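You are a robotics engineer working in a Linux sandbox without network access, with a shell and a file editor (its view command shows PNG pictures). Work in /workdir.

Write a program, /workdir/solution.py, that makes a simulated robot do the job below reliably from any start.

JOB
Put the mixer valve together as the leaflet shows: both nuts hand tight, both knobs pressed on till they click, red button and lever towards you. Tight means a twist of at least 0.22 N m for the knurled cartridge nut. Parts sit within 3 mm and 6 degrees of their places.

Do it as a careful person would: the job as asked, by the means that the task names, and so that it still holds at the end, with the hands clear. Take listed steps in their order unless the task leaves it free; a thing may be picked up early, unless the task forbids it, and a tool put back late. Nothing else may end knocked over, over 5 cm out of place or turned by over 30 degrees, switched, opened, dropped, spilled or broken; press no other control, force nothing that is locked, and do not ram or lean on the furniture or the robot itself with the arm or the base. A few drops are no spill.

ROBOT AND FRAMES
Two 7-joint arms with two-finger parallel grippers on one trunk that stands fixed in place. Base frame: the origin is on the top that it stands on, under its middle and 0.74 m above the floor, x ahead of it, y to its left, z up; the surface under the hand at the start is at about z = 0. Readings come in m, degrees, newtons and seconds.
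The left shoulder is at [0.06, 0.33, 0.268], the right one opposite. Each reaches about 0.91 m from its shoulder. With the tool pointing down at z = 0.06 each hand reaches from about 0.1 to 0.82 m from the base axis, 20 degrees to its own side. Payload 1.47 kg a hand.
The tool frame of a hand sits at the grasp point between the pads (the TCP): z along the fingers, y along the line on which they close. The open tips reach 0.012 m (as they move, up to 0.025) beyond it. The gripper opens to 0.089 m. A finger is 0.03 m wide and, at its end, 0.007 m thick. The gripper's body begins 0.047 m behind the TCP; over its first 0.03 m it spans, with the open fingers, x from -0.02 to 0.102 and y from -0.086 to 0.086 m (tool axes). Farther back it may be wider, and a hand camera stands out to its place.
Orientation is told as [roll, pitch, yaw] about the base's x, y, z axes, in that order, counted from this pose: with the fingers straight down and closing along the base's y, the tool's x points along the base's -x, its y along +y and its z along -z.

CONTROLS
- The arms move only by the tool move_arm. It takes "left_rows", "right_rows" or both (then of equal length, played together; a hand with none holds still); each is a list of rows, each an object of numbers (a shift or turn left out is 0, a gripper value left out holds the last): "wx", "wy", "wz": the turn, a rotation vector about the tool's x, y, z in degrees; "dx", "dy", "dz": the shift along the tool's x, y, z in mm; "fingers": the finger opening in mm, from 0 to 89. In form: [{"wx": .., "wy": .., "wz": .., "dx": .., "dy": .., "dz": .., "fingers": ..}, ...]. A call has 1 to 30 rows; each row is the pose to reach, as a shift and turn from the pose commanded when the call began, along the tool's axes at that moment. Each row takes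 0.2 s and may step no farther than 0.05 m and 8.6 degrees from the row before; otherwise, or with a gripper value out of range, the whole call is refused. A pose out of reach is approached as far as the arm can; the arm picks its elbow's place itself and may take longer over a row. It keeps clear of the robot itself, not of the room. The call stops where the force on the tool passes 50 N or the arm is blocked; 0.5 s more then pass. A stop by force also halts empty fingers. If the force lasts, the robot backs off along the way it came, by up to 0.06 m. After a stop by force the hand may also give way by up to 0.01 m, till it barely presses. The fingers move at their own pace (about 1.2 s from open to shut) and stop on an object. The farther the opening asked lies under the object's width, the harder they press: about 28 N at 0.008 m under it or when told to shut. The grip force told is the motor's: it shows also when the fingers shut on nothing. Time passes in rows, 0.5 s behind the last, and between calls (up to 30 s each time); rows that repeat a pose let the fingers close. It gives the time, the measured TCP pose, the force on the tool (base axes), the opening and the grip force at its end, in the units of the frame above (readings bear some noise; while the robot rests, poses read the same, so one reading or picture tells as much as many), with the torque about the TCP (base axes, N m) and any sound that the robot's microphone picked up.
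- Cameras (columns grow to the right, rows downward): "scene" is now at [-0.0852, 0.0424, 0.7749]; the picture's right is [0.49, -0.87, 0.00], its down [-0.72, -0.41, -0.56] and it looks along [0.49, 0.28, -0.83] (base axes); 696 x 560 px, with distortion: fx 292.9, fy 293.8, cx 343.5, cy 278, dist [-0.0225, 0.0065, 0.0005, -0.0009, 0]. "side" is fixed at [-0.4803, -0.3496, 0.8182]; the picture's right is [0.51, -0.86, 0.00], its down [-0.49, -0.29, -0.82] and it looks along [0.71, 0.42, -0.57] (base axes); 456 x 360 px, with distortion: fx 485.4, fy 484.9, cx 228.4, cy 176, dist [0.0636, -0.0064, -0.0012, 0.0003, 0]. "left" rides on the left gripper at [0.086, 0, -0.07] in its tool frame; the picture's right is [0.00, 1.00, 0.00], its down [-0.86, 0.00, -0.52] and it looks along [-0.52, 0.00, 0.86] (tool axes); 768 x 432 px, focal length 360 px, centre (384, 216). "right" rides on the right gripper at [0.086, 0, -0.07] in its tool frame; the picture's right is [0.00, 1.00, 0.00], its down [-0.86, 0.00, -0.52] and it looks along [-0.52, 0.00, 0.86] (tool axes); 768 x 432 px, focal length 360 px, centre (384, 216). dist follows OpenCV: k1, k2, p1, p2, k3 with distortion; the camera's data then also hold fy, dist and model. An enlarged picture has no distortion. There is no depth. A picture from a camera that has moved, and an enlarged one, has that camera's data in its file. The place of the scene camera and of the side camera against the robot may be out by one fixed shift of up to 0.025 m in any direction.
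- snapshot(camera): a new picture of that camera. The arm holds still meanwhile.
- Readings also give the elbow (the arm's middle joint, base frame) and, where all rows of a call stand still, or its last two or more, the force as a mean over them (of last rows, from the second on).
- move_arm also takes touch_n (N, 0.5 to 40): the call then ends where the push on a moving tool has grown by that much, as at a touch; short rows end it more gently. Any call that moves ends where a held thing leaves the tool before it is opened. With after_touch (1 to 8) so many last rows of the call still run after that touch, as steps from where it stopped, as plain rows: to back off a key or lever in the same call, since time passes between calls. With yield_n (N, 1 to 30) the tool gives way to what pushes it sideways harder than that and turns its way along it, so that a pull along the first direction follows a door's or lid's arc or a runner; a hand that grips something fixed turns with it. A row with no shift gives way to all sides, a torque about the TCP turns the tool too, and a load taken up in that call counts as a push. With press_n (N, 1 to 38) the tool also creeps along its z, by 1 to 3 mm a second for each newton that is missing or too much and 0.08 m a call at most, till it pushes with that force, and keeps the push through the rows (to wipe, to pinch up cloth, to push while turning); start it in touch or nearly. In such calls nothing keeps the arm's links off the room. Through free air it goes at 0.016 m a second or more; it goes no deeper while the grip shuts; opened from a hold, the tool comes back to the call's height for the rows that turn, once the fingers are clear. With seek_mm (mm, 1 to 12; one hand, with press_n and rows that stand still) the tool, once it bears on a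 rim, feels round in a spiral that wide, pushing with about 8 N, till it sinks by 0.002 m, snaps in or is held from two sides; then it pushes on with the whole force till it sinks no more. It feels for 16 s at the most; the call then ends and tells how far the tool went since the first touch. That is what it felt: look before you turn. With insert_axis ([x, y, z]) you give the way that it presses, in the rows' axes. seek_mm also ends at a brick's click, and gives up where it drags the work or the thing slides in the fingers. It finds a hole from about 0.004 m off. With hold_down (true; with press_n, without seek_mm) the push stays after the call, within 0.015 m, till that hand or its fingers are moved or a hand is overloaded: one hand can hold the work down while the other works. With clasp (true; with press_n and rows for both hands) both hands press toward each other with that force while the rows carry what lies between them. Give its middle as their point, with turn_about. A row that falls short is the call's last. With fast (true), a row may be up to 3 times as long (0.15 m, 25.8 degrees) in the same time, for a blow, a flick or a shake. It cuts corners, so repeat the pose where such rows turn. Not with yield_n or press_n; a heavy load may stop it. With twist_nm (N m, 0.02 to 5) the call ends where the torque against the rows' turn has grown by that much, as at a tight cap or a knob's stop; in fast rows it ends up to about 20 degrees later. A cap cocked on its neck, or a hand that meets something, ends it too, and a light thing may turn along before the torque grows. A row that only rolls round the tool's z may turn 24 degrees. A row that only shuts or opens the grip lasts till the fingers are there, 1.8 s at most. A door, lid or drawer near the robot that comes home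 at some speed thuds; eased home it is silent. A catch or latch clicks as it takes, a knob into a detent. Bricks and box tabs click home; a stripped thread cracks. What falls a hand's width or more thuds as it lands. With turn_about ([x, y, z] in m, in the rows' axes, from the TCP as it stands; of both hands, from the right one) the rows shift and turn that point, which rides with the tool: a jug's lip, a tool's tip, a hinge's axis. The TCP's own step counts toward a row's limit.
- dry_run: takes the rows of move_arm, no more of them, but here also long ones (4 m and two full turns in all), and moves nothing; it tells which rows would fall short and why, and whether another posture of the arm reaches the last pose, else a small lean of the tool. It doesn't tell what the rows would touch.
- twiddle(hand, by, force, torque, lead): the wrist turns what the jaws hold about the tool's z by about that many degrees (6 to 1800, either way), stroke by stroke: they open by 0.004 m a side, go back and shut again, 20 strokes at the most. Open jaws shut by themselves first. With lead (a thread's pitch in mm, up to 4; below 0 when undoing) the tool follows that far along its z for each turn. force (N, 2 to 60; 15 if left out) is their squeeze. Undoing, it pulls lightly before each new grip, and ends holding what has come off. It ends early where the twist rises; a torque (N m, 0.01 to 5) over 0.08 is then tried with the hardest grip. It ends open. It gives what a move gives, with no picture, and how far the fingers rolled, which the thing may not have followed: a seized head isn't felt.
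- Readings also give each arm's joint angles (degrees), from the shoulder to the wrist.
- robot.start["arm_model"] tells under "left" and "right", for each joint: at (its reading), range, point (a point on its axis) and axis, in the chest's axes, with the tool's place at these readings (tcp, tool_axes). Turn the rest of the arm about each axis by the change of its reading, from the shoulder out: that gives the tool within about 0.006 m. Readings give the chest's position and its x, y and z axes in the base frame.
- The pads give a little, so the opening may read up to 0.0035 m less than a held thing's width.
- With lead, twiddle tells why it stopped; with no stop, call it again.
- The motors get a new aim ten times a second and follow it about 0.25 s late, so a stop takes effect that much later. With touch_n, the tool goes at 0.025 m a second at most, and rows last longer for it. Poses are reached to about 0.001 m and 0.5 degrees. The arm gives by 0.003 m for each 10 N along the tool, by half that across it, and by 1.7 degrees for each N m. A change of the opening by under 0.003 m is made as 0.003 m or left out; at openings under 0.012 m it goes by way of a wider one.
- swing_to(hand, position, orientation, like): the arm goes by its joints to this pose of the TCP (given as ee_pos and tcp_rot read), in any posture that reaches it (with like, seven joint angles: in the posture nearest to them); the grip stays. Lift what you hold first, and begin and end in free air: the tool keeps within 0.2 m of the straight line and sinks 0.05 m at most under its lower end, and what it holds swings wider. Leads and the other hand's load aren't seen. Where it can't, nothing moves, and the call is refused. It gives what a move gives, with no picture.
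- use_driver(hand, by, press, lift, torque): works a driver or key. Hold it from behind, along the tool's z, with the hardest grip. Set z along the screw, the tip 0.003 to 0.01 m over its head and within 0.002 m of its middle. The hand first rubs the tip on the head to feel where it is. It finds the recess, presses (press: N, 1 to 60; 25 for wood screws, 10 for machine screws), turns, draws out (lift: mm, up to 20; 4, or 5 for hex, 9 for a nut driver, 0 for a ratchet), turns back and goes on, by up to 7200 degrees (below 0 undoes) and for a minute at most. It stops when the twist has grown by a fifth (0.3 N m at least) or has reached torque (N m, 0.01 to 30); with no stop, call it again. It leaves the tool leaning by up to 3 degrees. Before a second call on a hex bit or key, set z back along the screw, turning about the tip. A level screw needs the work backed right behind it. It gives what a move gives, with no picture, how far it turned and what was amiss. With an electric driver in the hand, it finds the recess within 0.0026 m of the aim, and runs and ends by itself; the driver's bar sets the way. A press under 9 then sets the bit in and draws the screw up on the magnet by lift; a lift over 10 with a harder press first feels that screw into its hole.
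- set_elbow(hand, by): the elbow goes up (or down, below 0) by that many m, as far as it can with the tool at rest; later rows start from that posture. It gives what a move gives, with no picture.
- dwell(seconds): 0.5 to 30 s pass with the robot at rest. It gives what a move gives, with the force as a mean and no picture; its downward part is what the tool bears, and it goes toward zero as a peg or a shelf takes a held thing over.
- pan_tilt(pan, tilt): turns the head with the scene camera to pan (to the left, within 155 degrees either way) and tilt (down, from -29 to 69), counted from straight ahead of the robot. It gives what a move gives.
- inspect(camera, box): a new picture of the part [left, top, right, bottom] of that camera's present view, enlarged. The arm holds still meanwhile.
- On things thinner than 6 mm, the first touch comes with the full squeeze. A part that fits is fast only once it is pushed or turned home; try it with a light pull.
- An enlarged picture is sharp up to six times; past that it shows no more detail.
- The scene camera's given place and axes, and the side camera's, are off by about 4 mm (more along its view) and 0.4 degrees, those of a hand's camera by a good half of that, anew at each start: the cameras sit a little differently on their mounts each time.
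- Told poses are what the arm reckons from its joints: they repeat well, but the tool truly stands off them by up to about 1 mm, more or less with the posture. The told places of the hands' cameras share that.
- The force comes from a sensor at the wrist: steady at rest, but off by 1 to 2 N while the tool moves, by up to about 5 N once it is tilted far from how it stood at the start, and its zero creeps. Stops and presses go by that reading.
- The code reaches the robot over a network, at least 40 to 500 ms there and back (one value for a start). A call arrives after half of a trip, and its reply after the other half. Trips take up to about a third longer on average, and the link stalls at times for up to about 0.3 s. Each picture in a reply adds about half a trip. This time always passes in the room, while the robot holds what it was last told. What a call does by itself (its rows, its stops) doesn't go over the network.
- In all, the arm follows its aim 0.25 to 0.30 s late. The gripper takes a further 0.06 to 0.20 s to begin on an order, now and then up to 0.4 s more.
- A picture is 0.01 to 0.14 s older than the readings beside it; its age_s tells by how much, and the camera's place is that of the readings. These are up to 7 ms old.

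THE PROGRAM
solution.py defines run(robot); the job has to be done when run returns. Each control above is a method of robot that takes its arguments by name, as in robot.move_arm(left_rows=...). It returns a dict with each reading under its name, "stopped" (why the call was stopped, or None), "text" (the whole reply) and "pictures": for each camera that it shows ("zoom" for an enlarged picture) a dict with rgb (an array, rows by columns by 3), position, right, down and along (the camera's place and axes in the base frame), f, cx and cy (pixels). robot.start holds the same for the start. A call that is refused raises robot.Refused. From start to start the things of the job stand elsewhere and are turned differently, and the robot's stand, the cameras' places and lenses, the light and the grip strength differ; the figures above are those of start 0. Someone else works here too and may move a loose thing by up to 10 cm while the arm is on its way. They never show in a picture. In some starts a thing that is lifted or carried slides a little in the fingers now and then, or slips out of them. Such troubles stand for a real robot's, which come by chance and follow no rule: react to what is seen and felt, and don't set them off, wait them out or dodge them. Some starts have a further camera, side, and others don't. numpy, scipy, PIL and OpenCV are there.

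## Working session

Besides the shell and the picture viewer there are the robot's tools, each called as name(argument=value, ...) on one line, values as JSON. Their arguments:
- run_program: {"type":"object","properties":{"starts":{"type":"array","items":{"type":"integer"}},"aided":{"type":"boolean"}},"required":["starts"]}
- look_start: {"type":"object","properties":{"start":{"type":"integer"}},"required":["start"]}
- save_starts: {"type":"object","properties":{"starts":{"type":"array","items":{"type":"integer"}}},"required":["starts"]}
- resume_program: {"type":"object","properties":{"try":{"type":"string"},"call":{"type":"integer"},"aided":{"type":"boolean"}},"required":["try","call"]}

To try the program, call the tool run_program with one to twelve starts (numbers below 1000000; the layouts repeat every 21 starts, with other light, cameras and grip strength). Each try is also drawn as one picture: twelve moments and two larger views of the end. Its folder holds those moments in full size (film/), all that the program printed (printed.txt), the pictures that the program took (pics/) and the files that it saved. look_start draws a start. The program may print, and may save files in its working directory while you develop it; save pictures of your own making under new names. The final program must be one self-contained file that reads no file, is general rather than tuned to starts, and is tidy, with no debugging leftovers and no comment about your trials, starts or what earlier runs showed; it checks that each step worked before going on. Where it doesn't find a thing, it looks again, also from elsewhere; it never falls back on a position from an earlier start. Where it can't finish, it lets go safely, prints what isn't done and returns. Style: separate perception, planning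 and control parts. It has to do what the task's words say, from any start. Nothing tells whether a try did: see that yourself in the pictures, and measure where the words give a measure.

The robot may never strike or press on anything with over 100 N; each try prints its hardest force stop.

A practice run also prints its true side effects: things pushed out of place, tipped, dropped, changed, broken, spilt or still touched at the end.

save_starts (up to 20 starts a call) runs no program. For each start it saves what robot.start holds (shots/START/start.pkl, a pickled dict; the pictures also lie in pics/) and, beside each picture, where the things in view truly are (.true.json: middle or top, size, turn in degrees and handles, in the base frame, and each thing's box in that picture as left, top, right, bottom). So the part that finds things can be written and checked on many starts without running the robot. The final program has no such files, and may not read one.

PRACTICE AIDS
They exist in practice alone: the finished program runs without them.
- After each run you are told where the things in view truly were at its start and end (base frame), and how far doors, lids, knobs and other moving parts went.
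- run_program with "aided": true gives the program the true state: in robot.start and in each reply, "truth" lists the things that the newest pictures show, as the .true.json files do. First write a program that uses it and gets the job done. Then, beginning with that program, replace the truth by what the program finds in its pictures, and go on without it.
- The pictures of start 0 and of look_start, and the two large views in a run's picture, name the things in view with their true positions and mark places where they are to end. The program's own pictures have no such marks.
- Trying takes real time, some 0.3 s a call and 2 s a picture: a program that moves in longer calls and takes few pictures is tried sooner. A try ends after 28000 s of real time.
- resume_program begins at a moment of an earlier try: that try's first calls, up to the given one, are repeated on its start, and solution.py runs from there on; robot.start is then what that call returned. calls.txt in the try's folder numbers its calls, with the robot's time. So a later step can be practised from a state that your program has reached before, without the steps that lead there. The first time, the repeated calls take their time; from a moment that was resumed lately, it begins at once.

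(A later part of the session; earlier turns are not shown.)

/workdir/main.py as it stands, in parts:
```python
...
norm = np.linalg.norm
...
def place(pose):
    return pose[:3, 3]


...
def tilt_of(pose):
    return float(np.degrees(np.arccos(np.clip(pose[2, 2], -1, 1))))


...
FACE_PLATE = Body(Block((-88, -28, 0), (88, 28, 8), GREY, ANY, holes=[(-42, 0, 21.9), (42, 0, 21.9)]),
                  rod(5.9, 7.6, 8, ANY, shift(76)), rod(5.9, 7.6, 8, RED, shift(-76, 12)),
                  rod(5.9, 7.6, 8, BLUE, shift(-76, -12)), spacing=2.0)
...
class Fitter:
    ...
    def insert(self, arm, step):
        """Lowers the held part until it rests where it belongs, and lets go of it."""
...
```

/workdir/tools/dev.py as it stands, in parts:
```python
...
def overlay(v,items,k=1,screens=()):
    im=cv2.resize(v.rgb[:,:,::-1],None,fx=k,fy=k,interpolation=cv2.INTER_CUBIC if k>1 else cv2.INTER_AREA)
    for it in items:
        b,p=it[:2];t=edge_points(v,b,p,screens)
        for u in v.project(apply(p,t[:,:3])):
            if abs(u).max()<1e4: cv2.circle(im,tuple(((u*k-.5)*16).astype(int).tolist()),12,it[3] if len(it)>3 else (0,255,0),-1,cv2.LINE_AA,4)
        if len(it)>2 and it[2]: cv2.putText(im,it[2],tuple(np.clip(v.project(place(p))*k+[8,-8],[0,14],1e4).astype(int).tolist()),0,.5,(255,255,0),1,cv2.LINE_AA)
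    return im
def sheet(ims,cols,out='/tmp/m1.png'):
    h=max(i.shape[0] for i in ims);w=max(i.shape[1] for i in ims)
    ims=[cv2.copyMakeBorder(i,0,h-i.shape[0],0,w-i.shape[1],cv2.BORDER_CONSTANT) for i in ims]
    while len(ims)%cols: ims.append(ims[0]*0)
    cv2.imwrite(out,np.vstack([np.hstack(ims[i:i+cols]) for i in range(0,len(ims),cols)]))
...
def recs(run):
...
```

```bash
cd /workdir && cat src/d_find.py
```

```text
# =============================================================================
# Perception: finding the valve, its surroundings and the loose parts
# =============================================================================

LIKELY = 0.45  # the least score of a match that is worth a closer look
SURE = 0.55  # the least score of a close match that is acted on
TRUSTED = 0.65  # the least score of a match from afar that is seldom false
SPARE = 13.0  # the fingers open this much wider than a part


@dataclass(eq=False)
class Kind:
    """A sort of part: how it looks and how it is held."""
    name: str
    body: Body
    key: tuple  # the paint that gives it away: (paint, height, blob radius)
    bands: tuple  # the stretches by which it may be held, the usual one first: (width, bottom, top)
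    tips: float  # height of the finger tips on the part in the usual grip
    turns: int = 1  # how many turns about the upright look different
    spins: tuple = tuple(range(0, 360, 15))  # turns of the hand in the usual grip
    alongs: tuple = (0,)  # places along its x at which it may be held

    @property
    def width(self):
        return self.bands[0][0]

    @property
    def core(self):
        """The body without a knob's button or lever."""
        return BARE_KNOB if self.body in (TEMPERATURE_KNOB, LEVER_KNOB) else self.body

    @property
    def reversible(self):
        return self.body in (SLEEVE, STOP_RING)


CARTRIDGE_BANDS = ((18.1, 27, 41), (24.0, 3, 26))
KNOB_GRIP = {"bands": ((41.4, 0, 27),), "tips": 11.0, "spins": (90, 60, 75, 105, 120, 240, 255, 270, 285, 300)}
WHITE = Kind("white cartridge", WHITE_CARTRIDGE, (GREY, 32, 7), CARTRIDGE_BANDS, 29.0)
FLOW = Kind("blue cartridge", BLUE_CARTRIDGE, (BLUE, 24, 8), CARTRIDGE_BANDS, 29.0)
NUTS = Kind("cartridge nut", NUT, (BRASS, 13, 12), ((35.0, 0, 15),), 5.5)
RING = Kind("stop ring", STOP_RING, (RED, 7, 10), ((29.6, 0, 9),), 2.0)
SLEEVES = Kind("sleeve", SLEEVE, (DARK, 45, 12), ((42.3, 0, 45),), 27.0)
PLATE = Kind("face plate", FACE_PLATE, (GREY, 10, 30), ((56.0, 0, 8),), 1.5, 40, (0, 180), (0, -20, 20, -40, 40))
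KNOB = Kind("temperature knob", TEMPERATURE_KNOB, (GREY, 29, 12), turns=18, **KNOB_GRIP)
LEVER = Kind("lever knob", LEVER_KNOB, (GREY, 29, 12), turns=24, **KNOB_GRIP)
KINDS = (WHITE, FLOW, NUTS, RING, SLEEVES, PLATE, KNOB, LEVER)


@dataclass(eq=False)
class Part:
    kind: Kind
    pose: np.ndarray
    score: float = 0.0

    @property
    def middle(self):
        return apply(self.pose, self.kind.body.middle)

    @property
    def bottom(self):
        return apply(self.pose, self.kind.body.creases[:, :3])[:, 2].min()

    @property
    def shape(self):
        return self.kind.body, self.pose


def level_grid(pose, half_x, half_y, step, height=0.0):
    x, y = np.meshgrid(np.arange(-half_x, half_x + 1, step), np.arange(-half_y, half_y + 1, step))
    return apply(pose, np.dstack([x, y, np.full(x.shape, height)]).astype(float))


def wood_tones(view, points):
    """The bench's tones, from points of which most lie on bare wood."""
    rgb = view.sample(points).reshape(-1, 3)
    shades = tones(rgb[rgb.any(1)])
    return np.median(shades[shades[:, 1] > np.percentile(shades[:, 1], 20)], axis=0)


def blobs(view, grid, key, most, visible=None):
    """The points of a grid where a paint is densest; visible(points) tells where to trust the picture."""
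    paint, height, radius = key
    points = grid + height * UP
    step = norm(grid[0, 1] - grid[0, 0])
    amount = paint_maps(view.sample(points), view.wood)[paint]
    if visible:
        amount *= cv2.resize(visible(points[1::3, 1::3]).astype(np.float32), amount.shape[::-1])
    density = cv2.GaussianBlur(amount, (0, 0), 0.7 * radius / step)
    density -= 0.6 * cv2.GaussianBlur(amount, (0, 0), 2.0 * radius / step)
    peaks = (density >= cv2.dilate(density, np.ones((int(radius / step) * 2 + 3,) * 2))) & (density > 0.05)
    return grid[peaks][np.argsort(-density[peaks])[:most]]


def turned(pose, angles, about=(0, 0, 0)):
    """The pose turned about the upright through one of its points."""
    pivot = apply(pose, about)
    return [shift(*pivot) @ turn(z=angle) @ shift(*-pivot) @ pose for angle in angles]


def find_valve(view):
    """The valve's score and pose in a wide picture."""
    grid = level_grid(shift(380), 400, 600, 4)
    best = (0.0, None)
    for spot in blobs(view, grid, (BRASS, 45, 35), 3):
        coarse = view.near(spot, 200, 3.5)
        _, pose = best_match(coarse, VALVE, turned(shift(*spot), range(0, 360, 8)), disc(30, 5), most=90)
        fine = view.near(spot, 200, 1.3)
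        fit = best_match(fine, VALVE, turned(pose, np.arange(-6, 7, 1.5)), disc(9, 1.5))
        best = fit if fit[0] > best[0] else best
    return best


def find_leaflet(view, valve):
    """The score and pose of the leaflet, which stands behind the valve."""
    pose = valve @ shift(y=230)
    for grain, span, reach in ((8.0, 36, 220), (4.0, 6, 30), (1.6, 2, 8)):
        angles = np.arange(-span, span + 0.1, grain / 2)
        score, pose = best_match(view.near(place(pose) + 130 * UP, 300 + reach, grain), LEAFLET,
                                 turned(pose, angles), disc(reach, 1.2 * grain))
    return score, pose


def find_wall(view, valve, leaflet):
    """A pose on the bench's back edge with y into the wall; just behind the leaflet if no edge shows."""
    behind = apply(inv(valve) @ leaflet, [[-210, 90, 0], [210, 90, 0]])[:, 1].max()
    best = (0.012, valve @ shift(y=behind))
    for angle in np.arange(-8, 9):
        band = valve @ shift(y=behind + 110) @ turn(z=angle)
        rgb = view.sample(level_grid(band, 620, 140, 3))
        shades = cv2.blur(tones(rgb)[..., 1], (15, 1))
        fall = np.where(rgb[:-4].any(-1) & rgb[4:].any(-1), shades[:-4] - shades[4:], 0)
        strength = np.clip(fall, -0.1, 0.1).mean(1)
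        if strength.max() > best[0]:
            best = (strength.max(), band @ shift(y=3 * (strength.argmax() + 2) - 140))
    return best[1]


def locate(view, kind, stance, spot, reach, turns, screens=()):
    """The best fit of a part in a given stance, with its middle within reach of a spot on the bench."""
    body = kind.body
    middle = apply(stance, body.middle)
    pose = shift(spot[0] - middle[0], spot[1] - middle[1]) @ stance
    centre = apply(pose, body.middle)
    grain = max(1.4, body.size / 35) if turns > 1 else 1.2
    coarse = view.near(centre, body.size + reach + 4, grain)
    _, pose = best_match(coarse, body, turned(pose, np.arange(turns) * 360 / turns, body.middle),
                         disc(reach, 1.5 * grain), screens, most=110)
    fine = view.near(centre, body.size + reach + 4, max(0.8, 0.9 / view.density(centre)))
    angles = np.linspace(-1, 1, 5) * 200 / turns if turns > 1 else [0]
    score, pose = best_match(fine, body, turned(pose, angles, body.middle), disc(2.5 * grain, 0.8), screens)
    return Part(kind, pose, score)


def lean_plate(view, plate):
    """The best fit of the face plate, which may lie flat, on its rest, or lean on something."""
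    close = view.near(plate.middle, 130, max(1.2, 0.9 / view.density(plate.middle)))
    sight = (view.eye - plate.middle) / (view.eye - plate.middle)[2]
    starts = [shift(*plate.middle + (height - plate.middle[2]) * sight) @ turn(z=yaw_of(plate.pose)) @ turn(*tilt)
              @ shift(*-FACE_PLATE.middle)
              for height, *tilt in ((4, 0, 0), (15, 0, 0), (11, 0, 5), (11, 0, -5), (11, 13, 0), (11, -13, 0))]
    if plate.middle[2] > 16 or tilt_of(plate.pose) > 6:
        starts.append(plate.pose)
    fits = []
    for start in starts:
        leans = tilt_of(start) > 1 or start is plate.pose
        _, pose = best_match(close, FACE_PLATE, turned(start, (-3, 0, 3), FACE_PLATE.middle), disc(7, 1.5), most=130)
        sigma = (3, 3, 3, 4, 2, 2) if leans else (3, 3, 1 + 2 * (start[2, 3] > 1), 0, 0, 2)
        pose = refine(view, FACE_PLATE, pose, sigma, axes=pose, windows=(4, 3, 2, 1.2, 0.8, 0.6))
        fit = Part(PLATE, pose, score_of(view, FACE_PLATE, pose))
        if leans:
            fit.score -= 0.02 + 0.04 * (abs(fit.bottom) > 2.5) + 0.1 * (fit.middle[2] < 8)
        fits.append(fit)
    return grounded(view, max(fits, key=lambda fit: fit.score))


def grounded(view, part):
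    """The part set right on the bench, if it is that near to it."""
    return Part(part.kind, resting(view, *part.shape, 0), part.score) if -6 < part.bottom < 2.5 else part


def score_at(close, body, pose, screens=()):
    return best_match(close, body, [pose], np.zeros((1, 3)), screens)[0]


def score_of(view, body, pose, screens=(), grain=0.6):
    centre = apply(pose, body.middle)
    return score_at(view.near(centre, body.size + 4, max(grain, 0.9 / view.density(centre))), body, pose, screens)


def overlap(a, b):
    """Whether two parts claim the same room."""
    small, big = sorted((a, b), key=lambda part: part.kind.body.size)
    if norm(a.middle - b.middle) > a.kind.body.size + b.kind.body.size:
        return False
    if small.kind is PLATE:
        return norm(a.middle - b.middle) < 60
    points = np.vstack([big.kind.body.skin[:, :3], big.kind.body.creases[:, :3]])
    inside = small.kind.body.distance(apply(inv(small.pose) @ big.pose, points)) < -3
    return inside.sum() > 2 or big.kind is not PLATE and norm(a.middle - b.middle) < 20


def best_apart(parts, wanted):
    """The best parts that don't overlap, no more of a kind than are wanted."""
    kept, left = [], list(wanted)
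    for part in sorted(parts, key=lambda p: -p.score):
        if part.kind in left and not any(overlap(part, other) for other in kept):
            kept.append(part)
            left.remove(part.kind)
    return kept


def find_standing(view, kind, grid, visible):
    """Where a picture may show a part on its foot, on a grid."""
    for spot in blobs(view, grid, kind.key, 6 if kind.key[0] == GREY else 4, visible):
        part = locate(view, kind, shift(), spot, 30 if kind is PLATE else 20, kind.turns)
        yield lean_plate(view, part) if kind is PLATE and part.score > 0.35 else part


def stances(kind):
    """Turnings that point a part's axis in all directions."""
    rings = ((0, 1), (30, 6), (60, 12), (90, 24), (120, 12), (150, 6), (180, 1))
    return [turn(z=azimuth) @ turn(y=tilt) for tilt, count in rings if tilt <= 90 or not kind.reversible
            for azimuth in range(0, 180 if tilt == 90 and kind.reversible else 360, 360 // count)]


def swivelled(pose, about, turns):
    """The pose turned by rotation vectors of its own frame about one of its points."""
    return [pose @ shift(*about) @ turn(*vector) @ shift(*-about) for vector in turns]


def resting(view, body, pose, level):
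    """The pose slid along the line of sight until the body rests on a level."""
    sight = view.eye - apply(pose, body.middle)
    return shift(*sight * (level - apply(pose, body.creases[:, :3])[:, 2].min()) / sight[2]) @ pose


def evidence(view, body, pose, score, screens):
    """A score, weighted by how much of the picture the pose explains and by the colours that it hides."""
    pixels = view.project(apply(pose, edge_points(view, body, pose, screens)[:, :3]))
    cells = np.unique(np.floor(pixels / view.density(place(pose)) / 2.5) @ [1, 1j])
    shown = body.skin_from(apply(inv(pose), view.eye), pose[2, :3], 60)[:, 6]
    hidden = [paint for paint in (RED, BLUE, BRASS) if paint in body.skin[:, 6] and (shown == paint).sum() < 3]
    return score * len(cells) ** 0.25 * 0.88 ** len(hidden)


def settle(view, kind, pose, level, steady, screens):
    """A round part from a rough pose: either steady on a level, or leaning or lying on something above it."""
    core, about = kind.core, kind.core.middle
    centre = apply(pose, about)
    close = view.near(centre, kind.body.size + 22, max(0.7, 0.9 / view.density(centre)))
    sight = (view.eye - centre) / (view.eye - centre)[2]
    if steady:
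        _, pose = best_match(close, core, turned(pose, np.arange(-9, 10, 3), about), disc(3, 0.75), screens)
    else:
        for step, heights in ((12, (0, 9, 18)), (7, (-4, 0, 4)), (4, (0,))):
            offsets = np.vstack([disc(0.35 * step, 0.12 * step) + height * sight for height in heights])
            _, pose = best_match(close, core, swivelled(pose, about, disc(step, step)), offsets, screens, most=160)
    if kind.turns > 1:
        rolls = swivelled(pose, about, [(0, 0, angle) for angle in range(0, 360, 8)])
        pose = max(rolls, key=lambda p: evidence(close, kind.body, p, score_at(close, kind.body, p, screens), screens))
    sigma = (2, 2, 0.3, 0.5, 0.5, 4) if steady else (2, 2, 4, 4, 4, 4)
    pose = refine(view, kind.body, pose, sigma, screens, windows=(1.8, 1.2, 0.8, 0.6, 0.5))
    if Part(kind, pose).bottom < -2 and not steady:
        pose = resting(view, kind.body, pose, 0)
    return Part(kind, pose, score_of(view, kind.body, pose, screens))


def find_fallen(view, kind, spot, reach, screens=()):
    """The best fit of a round part in any stance, near a spot on what it lies on."""
    core, centre = kind.core, spot + 16 * UP
    coarse = view.near(centre, core.size + reach + 16, 1.3)
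    rough = []
    for stance in stances(kind):
        pose = resting(view, core, shift(*centre - apply(stance, core.middle)) @ stance, spot[2])
        score, pose = best_match(coarse, core, [pose], disc(reach, 1.8), screens, most=130)
        rough.append((evidence(coarse, core, pose, score, screens), pose))
    poses = [pose for _, pose in sorted(rough, key=lambda fit: -fit[0])]
    steadies = [pose for pose in poses if round(tilt_of(pose)) % 90 == 0]
    fits = [(1.0, settle(view, kind, pose, spot[2], True, screens)) for pose in steadies[:4]]
    fits += [(0.93, settle(view, kind, pose, spot[2], False, screens)) for pose in poses[:4]]
    return max(fits, key=lambda fit: fit[0] * evidence(view, *fit[1].shape, fit[1].score, screens))[1]


def find_fallen_plate(view, spot, reach):
    """The best fit of the face plate at any slant, near a spot on what it lies on."""
    tilts = ((0, 0), (0, 10), (0, -10), (0, 22), (0, -22), (20, 0), (-20, 0), (40, 0), (-40, 0))
    stances_tried = [shift(z=spot[2] - Part(PLATE, turn(*tilt)).bottom) @ turn(*tilt) for tilt in tilts]
    fits = sorted((locate(view, PLATE, stance, spot, reach, PLATE.turns) for stance in stances_tried),
                  key=lambda fit: -fit.score)
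    return max((lean_plate(view, lean_plate(view, fit)) for fit in fits[:3]), key=lambda fit: fit.score)


def find_strays(view, kind, grid, visible, bare, screens, hints=()):
    """Where a picture may show a part in any stance, near the hints or on a grid.

    A grey part is only convincing where bare(points) tells that nothing grey is behind it.
    """
    paint, height, radius = kind.key
    grey = paint in (GREY, DARK)
    spots = list(hints)
    for spot in blobs(view, grid, (GREY if grey else paint, min(height, 33), radius), 12,
                      lambda points: visible(points) & bare(points) if grey else visible(points)):
        if all(norm((spot - other)[:2]) > 16 for other in spots):
            spots.append(spot)
    for spot in spots[:3 if kind is PLATE else 5]:
        part = find_fallen_plate(view, spot, 36) if kind is PLATE else find_fallen(view, kind, spot, 22, screens)
        points = apply(part.pose, kind.body.corners)
        part.score *= 0.72 + 0.28 * ramp(bare(points).mean(), 0.3, 0.75) if grey else 1
        if np.mean(np.any([body.contains(apply(inv(pose), points)) for body, pose in screens], axis=0)) < 0.2:
            yield part


def refind(view, part, screens=()):
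    """A part at rest, measured in a close picture."""
    kind, body = part.kind, part.kind.body
    if kind is PLATE:
        return lean_plate(view, part)
    close = view.near(part.middle, body.size + 12, 0.6)
    turns = kind.turns > 1 or 5 < tilt_of(part.pose) < 175
    angles = range(0, 360, 5) if turns and tilt_of(part.pose) < 5 else range(-9, 10, 3) if turns else [0]
    _, pose = best_match(close, body, turned(part.pose, angles, kind.core.middle), disc(6, 0.6), screens)
    pose = refine(view, body, pose, (2, 2, 0.7, 0, 0, 3 * turns), screens, windows=(1.2, 0.7, 0.45))
    return grounded(view, Part(kind, pose, score_of(view, body, pose, screens)))


def find_in_hand(view, part, tool, opening):
    """A held part, which may have slid or swung between the pads since it was at `part.pose`."""
    body, screens = part.kind.body, [(fingers_body(round(opening, 1)), tool)]
    close = view.near(part.middle, body.size + 18, 0.6 if body.size < 60 else 1.0)
    pads = tool @ shift(z=finger_reach(opening) - 8)
    offsets = disc(12, 0.75)[:, [0, 2, 1]] @ tool[:3, :3].T
    sigma = (2, 0.5, 2, 3 if part.kind is PLATE else 0.5, 3, 3 * (part.kind.turns > 1))
    wobbles = np.outer((0, -1, 1), (5, 0, 0) if part.kind is PLATE else (0, 0, 6))[:3 if part.kind.turns > 1 else 1]

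    def fitted(start):
        pose = refine(view, body, start, sigma, screens, tool, windows=(1.2, 0.8, 0.5, 0.4, 0.4))
        return Part(part.kind, pose, score_of(view, body, pose, screens, 0.25))

    best = fitted(part.pose)
    for swings_tried in ((0,), (-6, 6), (-12, 12, -18, 18, -25, 25)):
        for swing, wobble in itertools.product(swings_tried, wobbles):
            start = pads @ turn(y=swing) @ inv(pads) @ part.pose @ turn(*wobble)
            fit = fitted(best_match(close, body, [start], offsets, screens)[1])
            best = fit if fit.score > best.score + 0.03 else best
        if best.score > 0.62:
            break
    return best


def find_on_seat(view, kind, seat, screens):
    """A part on or above its seat, where it may also have stuck askew."""
    body = kind.body
    close = view.near(apply(seat, body.middle) + 12 * UP, body.size + 30, 0.6 if kind is not PLATE else 1.0)

    def fitted(starts, reach, tilt):
        offsets = np.vstack([disc(reach, reach / (2 + (reach > 2))) + rise * UP for rise in np.arange(-2, 44, 0.75)])
        _, pose = best_match(close, body, starts, offsets, screens)
        sigma = (reach / 2, reach / 2, 2, tilt, tilt, 3 * (kind.turns > 1))
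        pose = refine(view, body, pose, sigma, screens, windows=(1.2, 0.8, 0.5, 0.4))
        return Part(kind, pose, score_of(view, body, pose, screens))

    straight = fitted([seat], 1.2, 1)
    if straight.score > 0.7:
        return straight
    yaws = range(-24, 25, 12) if kind in (KNOB, LEVER) else range(-4, 5, 4) if kind is PLATE else [0]
    starts = [pose for yaw in yaws for pose in swivelled(seat @ turn(z=yaw), kind.core.middle, disc(16, 8))]
    askew = fitted(starts, 4.5, 4)
    return askew if askew.score > straight.score + 0.08 else straight


def find_valve_closely(view, valve):
    """The valve's score and pose in a hand's picture, from a rough pose."""
    close = view.near(place(valve), 200, 2.0)
    score, pose = best_match(close, VALVE, turned(valve, range(-6, 7, 2)), disc(45, 2.5), most=130)
    return score, refine(view, VALVE, pose, (3, 3, 0, 0, 0, 2), windows=(4, 3, 2, 1.2))


def find_bores(view, valve):
    """Where the mouths of the two bores show in a close picture."""
    close = view.near(apply(valve, [0, 0, 60]), 100, 0.6)
    _, pose = best_match(close, VALVE_TOP, turned(valve, range(-2, 3)), disc(13, 0.7))
    pose = refine(view, VALVE_TOP, pose, (1, 1, 3, 0, 0, 1), windows=(1.2, 0.9, 0.7, 0.5))
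    return view.project(apply(pose, MOUTHS))


def fit_mount(views, valve):
    """From pictures of the valve from several sides: how the camera is off its given place, and the valve's pose."""
    sigma = np.array([2.5, 2.5, 3, 0.15, 0.15, 0.15, 4, 4, 1])
    bores = [find_bores(view, valve) for view in views]

    def placement(x, view):
        return view.pose @ nudge(x[:6]), valve @ shift(*x[6:8]) @ turn(z=x[8])

    def misses(x):
        rows = [x / sigma]
        for view, pixels in zip(views, bores):
            camera, pose = placement(x, view)
            mouths = apply(pose, MOUTHS)
            rows.append((view.posed(camera).project(mouths) - pixels).ravel() / view.density(mouths[0]) / 0.3)
        return np.concatenate(rows)

    x = least_squares(misses, np.zeros(9)).x
    x = fit_edges(views, VALVE_TOP, placement, sigma, windows=(0.9, 0.7, 0.5, 0.4, 0.4), start=x)
    return nudge(x[:6]), placement(x, views[0])[1]


def align_to_valve(view, valve):
    """The view with its camera shifted so that it shows the valve where that is known to be."""
    score, seen = best_match(view.near(place(valve), 200, 1.3), VALVE, [valve], disc(45, 1.5), most=130)
    if score < LIKELY:
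        return view
    camera = shift(*place(valve) - place(seen)) @ view.pose
    sight = view.near(place(valve), 1, 1).pose

    def placement(x, _):
        return shift(*sight[:3, :3] @ x) @ camera, valve

    fit = fit_edges([view], VALVE, placement, (3, 3, 12), windows=(4, 3, 2, 1.5, 1.5))
    return view.posed(placement(fit, view)[0])
```

```bash
cd /workdir && cat > /tmp/p119.py <<'E'
import sys;sys.path.insert(0,'/workdir/tools')
from dev import *
R=recs('024_start119')
for i,r in enumerate(R):
    if 585<r['t']<660: print(i,r['tag'],r['t'],r.get('file'),[k for k in r if k not in('tag','t','file')][:0])
E
python3 /tmp/p119.py; sed -n 1,200p tools/wrap.py
```

```text
"""Dev wrapper: runs main.py with logging."""
import sys,time,pickle,traceback,os,types
import numpy as np
def run(robot):
    M=types.ModuleType('mainmod');sys.modules['mainmod']=M
    exec(compile(SOURCE,'main.py','exec'),M.__dict__)
    np.set_printoptions(precision=2,suppress=True,linewidth=250)
    log=open('log.txt','w');rec=[];state={'t':0,'n':0}
    def L(*a): print('%6.1f #%d'%(state['t'],state['n']),*a,file=log,flush=True)
    M.L=L
    def f(x): return np.round(np.asarray(x,float),1).tolist()
    class R:
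        Refused=robot.Refused;start=robot.start
        def __getattr__(s,name):
            def call(**kw):
                state['n']+=1
                if time.time()-t0>5400: raise KeyboardInterrupt
                try: r=getattr(robot,name)(**kw)
                except robot.Refused as e: L('REFUSED',name,e);raise
                state['t']=r.get('time',state['t'])
                if name=='twiddle' and not state.get('tk'): state['tk']=1;L('keys',[k for k in r if not k.startswith(('left','right'))])
                if r.get('heard'): L('HEARD',r['heard'])
                if 'truth' in r and r['truth']: state['truth']=r['truth']
                h=kw.get('hand') or ('left' if 'left_rows' in kw else 'right' if 'right_rows' in kw else None)
                if h and h+'_ee_pos' in r:
                    ex=[l for l in r['text'].split('\n') if l and 'joints allow' not in l and not l.startswith(('left_','right_','chest','head pan','time','stopped'))]
                    o={k:v for k,v in kw.items() if k not in('hand','left_rows','right_rows','position','orientation','like')}
                    rows=kw.get(h+'_rows')
                    L('  ',name[:5],h[0],(len(rows),{k:round(v,1) for k,v in rows[-1].items() if abs(v)>.05 or k=='fingers'}) if rows else '',o or '','->',f(np.array(r[h+'_ee_pos'])*1000),r[h+'_tcp_rot'],'q',np.round(r[h+'_joint angles']).astype(int).tolist(),
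                      ('dq %.0f'%abs(np.array(r[h+'_joint angles'])-kw['like']).max()) if 'like' in kw else '','F',r[h+'_contact_force'],'Mz',r[h+'_moment'][2],'w',round(r[h+'_width']*1000,1),(r['stopped'] or '')[:110],ex or '')
                if name in('inspect','snapshot'): state['told']=M.camera_pose(list(r['pictures'].values())[0])
                return r
            return call
    orig=M.Arm.look
    def look(s,*a):
        v=orig(s,*a);v.n=state['n'];v.tool=s.pose;v.hand=s.hand;v.told=state['told'];return v
    M.Arm.look=look
    def six(p): return f(M.as_six(p))
    def P(p): return '%s %.2f %s y%.1f t%.1f'%(p.kind.name,p.score,f(M.place(p.pose)),M.yaw_of(p.pose),M.tilt_of(p.pose))
    def hook(owner,name,after=None,before=None):
        o=getattr(owner,name,None)
        if o is None: return
        def w(*a,**k):
            if before: before(*a,**k)
            t=time.process_time()
            try: r=o(*a,**k)
            except Exception as e:
                if not getattr(e,'seen',0):
                    e.seen=1;L('EXC in',name,repr(e));print('%.0f'%state['t'],name,repr(e)[:110])
                raise
            dt=time.process_time()-t
            if after: after(r,dt,*a,**k)
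            return r
        setattr(owner,name,w)
    def keep(tag,view,**kw): rec.append(dict(tag=tag,n=getattr(view,'n',state['n']),camera=view.pose,tcp=getattr(view,'tool',None),hand=getattr(view,'hand',None),told=getattr(view,'told',None),wood=view.wood,**kw))
    hook(M,'find_valve',lambda r,dt,*a:L('valve',round(r[0],2),six(r[1]) if r[1] is not None else None,'wood',a[0].wood))
    hook(M,'find_leaflet',lambda r,dt,*a:L('leaflet',round(r[0],2),six(r[1])))
    hook(M,'find_wall',lambda r,dt,*a:L('wall',six(M.inv(a[1])@r)))
    hook(M,'find_valve_closely',lambda r,dt,*a:L('valve closely',round(r[0],2),six(r[1]),'wood',a[0].wood))
    def fm(r,dt,views,valve):
        L('mount error',M.as_six(r[0]),'valve',M.as_six(r[1]),[round(M.score_of(v.posed(v.pose@r[0]),M.VALVE_TOP,r[1]),2) for v in views])
        for v in views: keep('cal',v,error=r[0],valve=r[1])
    hook(M,'fit_mount',fm)
    NOM=M.frame([0,1,0],[-.856,0,-.517],[-.517,0,.856],[86,0,-70])
    hook(M.Lookout,'calibrate',lambda r,dt,s,arm:L('mount vs nominal',arm.hand,M.as_six(M.inv(NOM)@arm.mount)))
    hook(M,'align_to_valve',lambda r,dt,*a:L('scene shift',f(r.eye-a[0].eye)))
    def ob(r,dt,s,view,*a,**k):
        L('observe %.1fs'%dt,' | '.join(P(p) for p in s.world.loose));keep('observe',view,parts=[(p.kind.name,p.pose,p.score) for p in s.world.loose],valve=s.world.valve,leaflet=s.world.leaflet,wall=s.world.wall,angles=[x.angles for x in s.arms],openings=[x.opening for x in s.arms],wanted=[k.name for k in s.wanted],mounted=[(p.kind.name,p.pose) for p in s.world.mounted],window=a)
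    hook(M.Lookout,'observe',ob)
    def rf(r,dt,view,part,*a): L('refind',P(r),'was',P(part));keep('refind',view,kind=r.kind.name,pose=r.pose,start=part.pose,score=r.score)
    hook(M,'refind',rf)
    def ih(r,dt,view,part,tool,opening):
        a,b=M.inv(tool)@part.pose,M.inv(tool)@r.pose
        L('in hand %.1fs'%dt,r.kind.name,round(r.score,2),'change',M.place(b)-M.place(a),M.as_six(b@M.inv(a))[3:],'hold',M.place(b));keep('hand',view,kind=r.kind.name,pose=r.pose,start=part.pose,tool=tool,opening=opening,score=r.score)
    hook(M,'find_in_hand',ih)
    def os_(r,dt,view,kind,seat,screens):
        L('on seat',kind.name,round(r.score,2),M.as_six(M.inv(seat)@r.pose));keep('seat',view,kind=kind.name,pose=r.pose,start=seat,score=r.score)
    hook(M,'find_on_seat',os_)
    def ap(tag): return lambda r,dt,*a,**k:(tag!='plan_grasp' or not state.get('sd')) and L(tag,'%.1fs'%dt,(r.arm.hand,round(float(r.cost),2),'detours %d'%r.detours,f(M.place(r.low)),'lean %.0f'%(180-M.tilt_of(r.low)),np.round(r.low_angles).astype(int).tolist()) if r else None)
    hook(M,'plan_grasp',ap('plan_grasp'));hook(M,'plan_set_down',lambda r,dt,*a:(state.update(sd=0),ap('plan_set_down')(r,dt)),before=lambda *a:state.update(sd=1));hook(M,'plan_search_view',ap('plan_search'));hook(M,'plan_part_view',ap('plan_part_view'));hook(M,'plan_fastening',ap('plan_fastening'))
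    hook(M,'plan_travel',lambda r,dt,*a:(dt>1 or r is None) and L('plan_travel %.1fs'%dt,r and [len(x) for x in r]))
    hook(M.Fitter,'carry_out',before=lambda s,step:L('=== STEP',step.name))
    lg=M.Arm.let_go
    def let_go(s,o):
        if s.load: L('let go',P(s.held()),'bottom %.1f'%s.held().bottom)
        lg(s,o)
    M.Arm.let_go=let_go
    hook(M,'find_fallen',lambda r,dt,*a:L('fallen %.1fs'%dt,P(r),'mid',f(r.middle)))
    hook(M,'find_fallen_plate',lambda r,dt,*a:L('fallen %.1fs'%dt,P(r),'mid',f(r.middle)))
    for o,n in ((M.Fitter,'fit'),(M.Handler,'set_down'),(M.Lookout,'travel'),(M.Fitter,'withdraw'),(M.Fitter,'insert')): hook(o,n)
    hook(M.Handler,'set_down',before=lambda s,arm,*a:print('%.0f'%state['t'],'set_down',arm.load.kind.name))
    hook(M.Lookout,'search',before=lambda s:print('%.0f'%state['t'],'search',end='; '))
    t0=time.time()
    try:
        EXTRA(M,L,state,keep) if EXTRA else None
        M.run(R())
    except KeyboardInterrupt: print('DEV CUT')
    except Exception:
        L(traceback.format_exc());print(traceback.format_exc()[-500:])
    finally:
        pickle.dump(rec,open('rec.pkl','wb'));print('t',state['t'],'real %.0f cpu %.0f'%(time.time()-t0,time.process_time()))Traceback (most recent call last):
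  File "/tmp/p119.py", line 5, in <module>
    if 585<r['t']<660: print(i,r['tag'],r['t'],r.get('file'),[k for k in r if k not in('tag','t','file')][:0])
           ~^^^^^
KeyError: 't'
```

```bash
cd /workdir && cat > /tmp/p119.py <<'E'
import sys;sys.path.insert(0,'/workdir/tools')
from dev import *
R=recs('024_start119')
ims=[]
for i,r in enumerate(R):
    if r['n']>226 and r['tag']=='refind':
        print(i,r['tag'],r['n'],r.get('file'),round(r['score'],2),place(r['pose']),tilt_of(r['pose']))
        if len(ims)<4 and r['view'] is not None and norm(place(r['pose'])[:2]-[472,71])<10 and r['file'] not in [x[0] for x in ims]:
            ims.append((r['file'],overlay(r['view'],[(FACE_PLATE,r['pose'])])))
sheet([x[1] for x in ims],2)
E
python3 /tmp/p119.py
```

```text
62 refind 248 /workdir/runs/024_start119/pics/284_zoom.png 0.48 [471.69  71.26   9.27] 17.08285004068286
63 refind 248 /workdir/runs/024_start119/pics/284_zoom.png 0.49 [471.85  71.28   9.67] 17.794899114857778
72 refind 274 /workdir/runs/024_start119/pics/312_zoom.png 0.18 [718.86 770.8    6.8 ] 8.537736462515939e-07
76 refind 283 /workdir/runs/024_start119/pics/322_zoom.png 0.54 [737.77 776.47  20.15] 43.31674414306313
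77 refind 283 /workdir/runs/024_start119/pics/322_zoom.png 0.52 [746.41 767.46  20.63] 44.84698963147094
82 refind 294 /workdir/runs/024_start119/pics/334_zoom.png 0.31 [717.47 694.92  21.3 ] 42.95628998047403
87 refind 313 /workdir/runs/024_start119/pics/354_zoom.png 0.5 [472.82  71.18   9.47] 18.738578535790605
88 refind 313 /workdir/runs/024_start119/pics/354_zoom.png 0.44 [472.82  71.18   9.49] 18.752418984354538
95 refind 333 /workdir/runs/024_start119/pics/376_zoom.png 0.51 [471.99  71.83   9.67] 18.721301003313034
96 refind 333 /workdir/runs/024_start119/pics/376_zoom.png 0.42 [472.04  71.91   9.42] 18.380322096837144
105 refind 366 /workdir/runs/024_start119/pics/411_zoom.png 0.49 [471.71  71.65   9.7 ] 18.092569101273288
106 refind 366 /workdir/runs/024_start119/pics/411_zoom.png 0.49 [471.58  71.63   9.31] 17.46160421277603
111 refind 379 /workdir/runs/024_start119/pics/424_zoom.png 0.2 [475.   100.21  12.77] 8.537736462515939e-07
```

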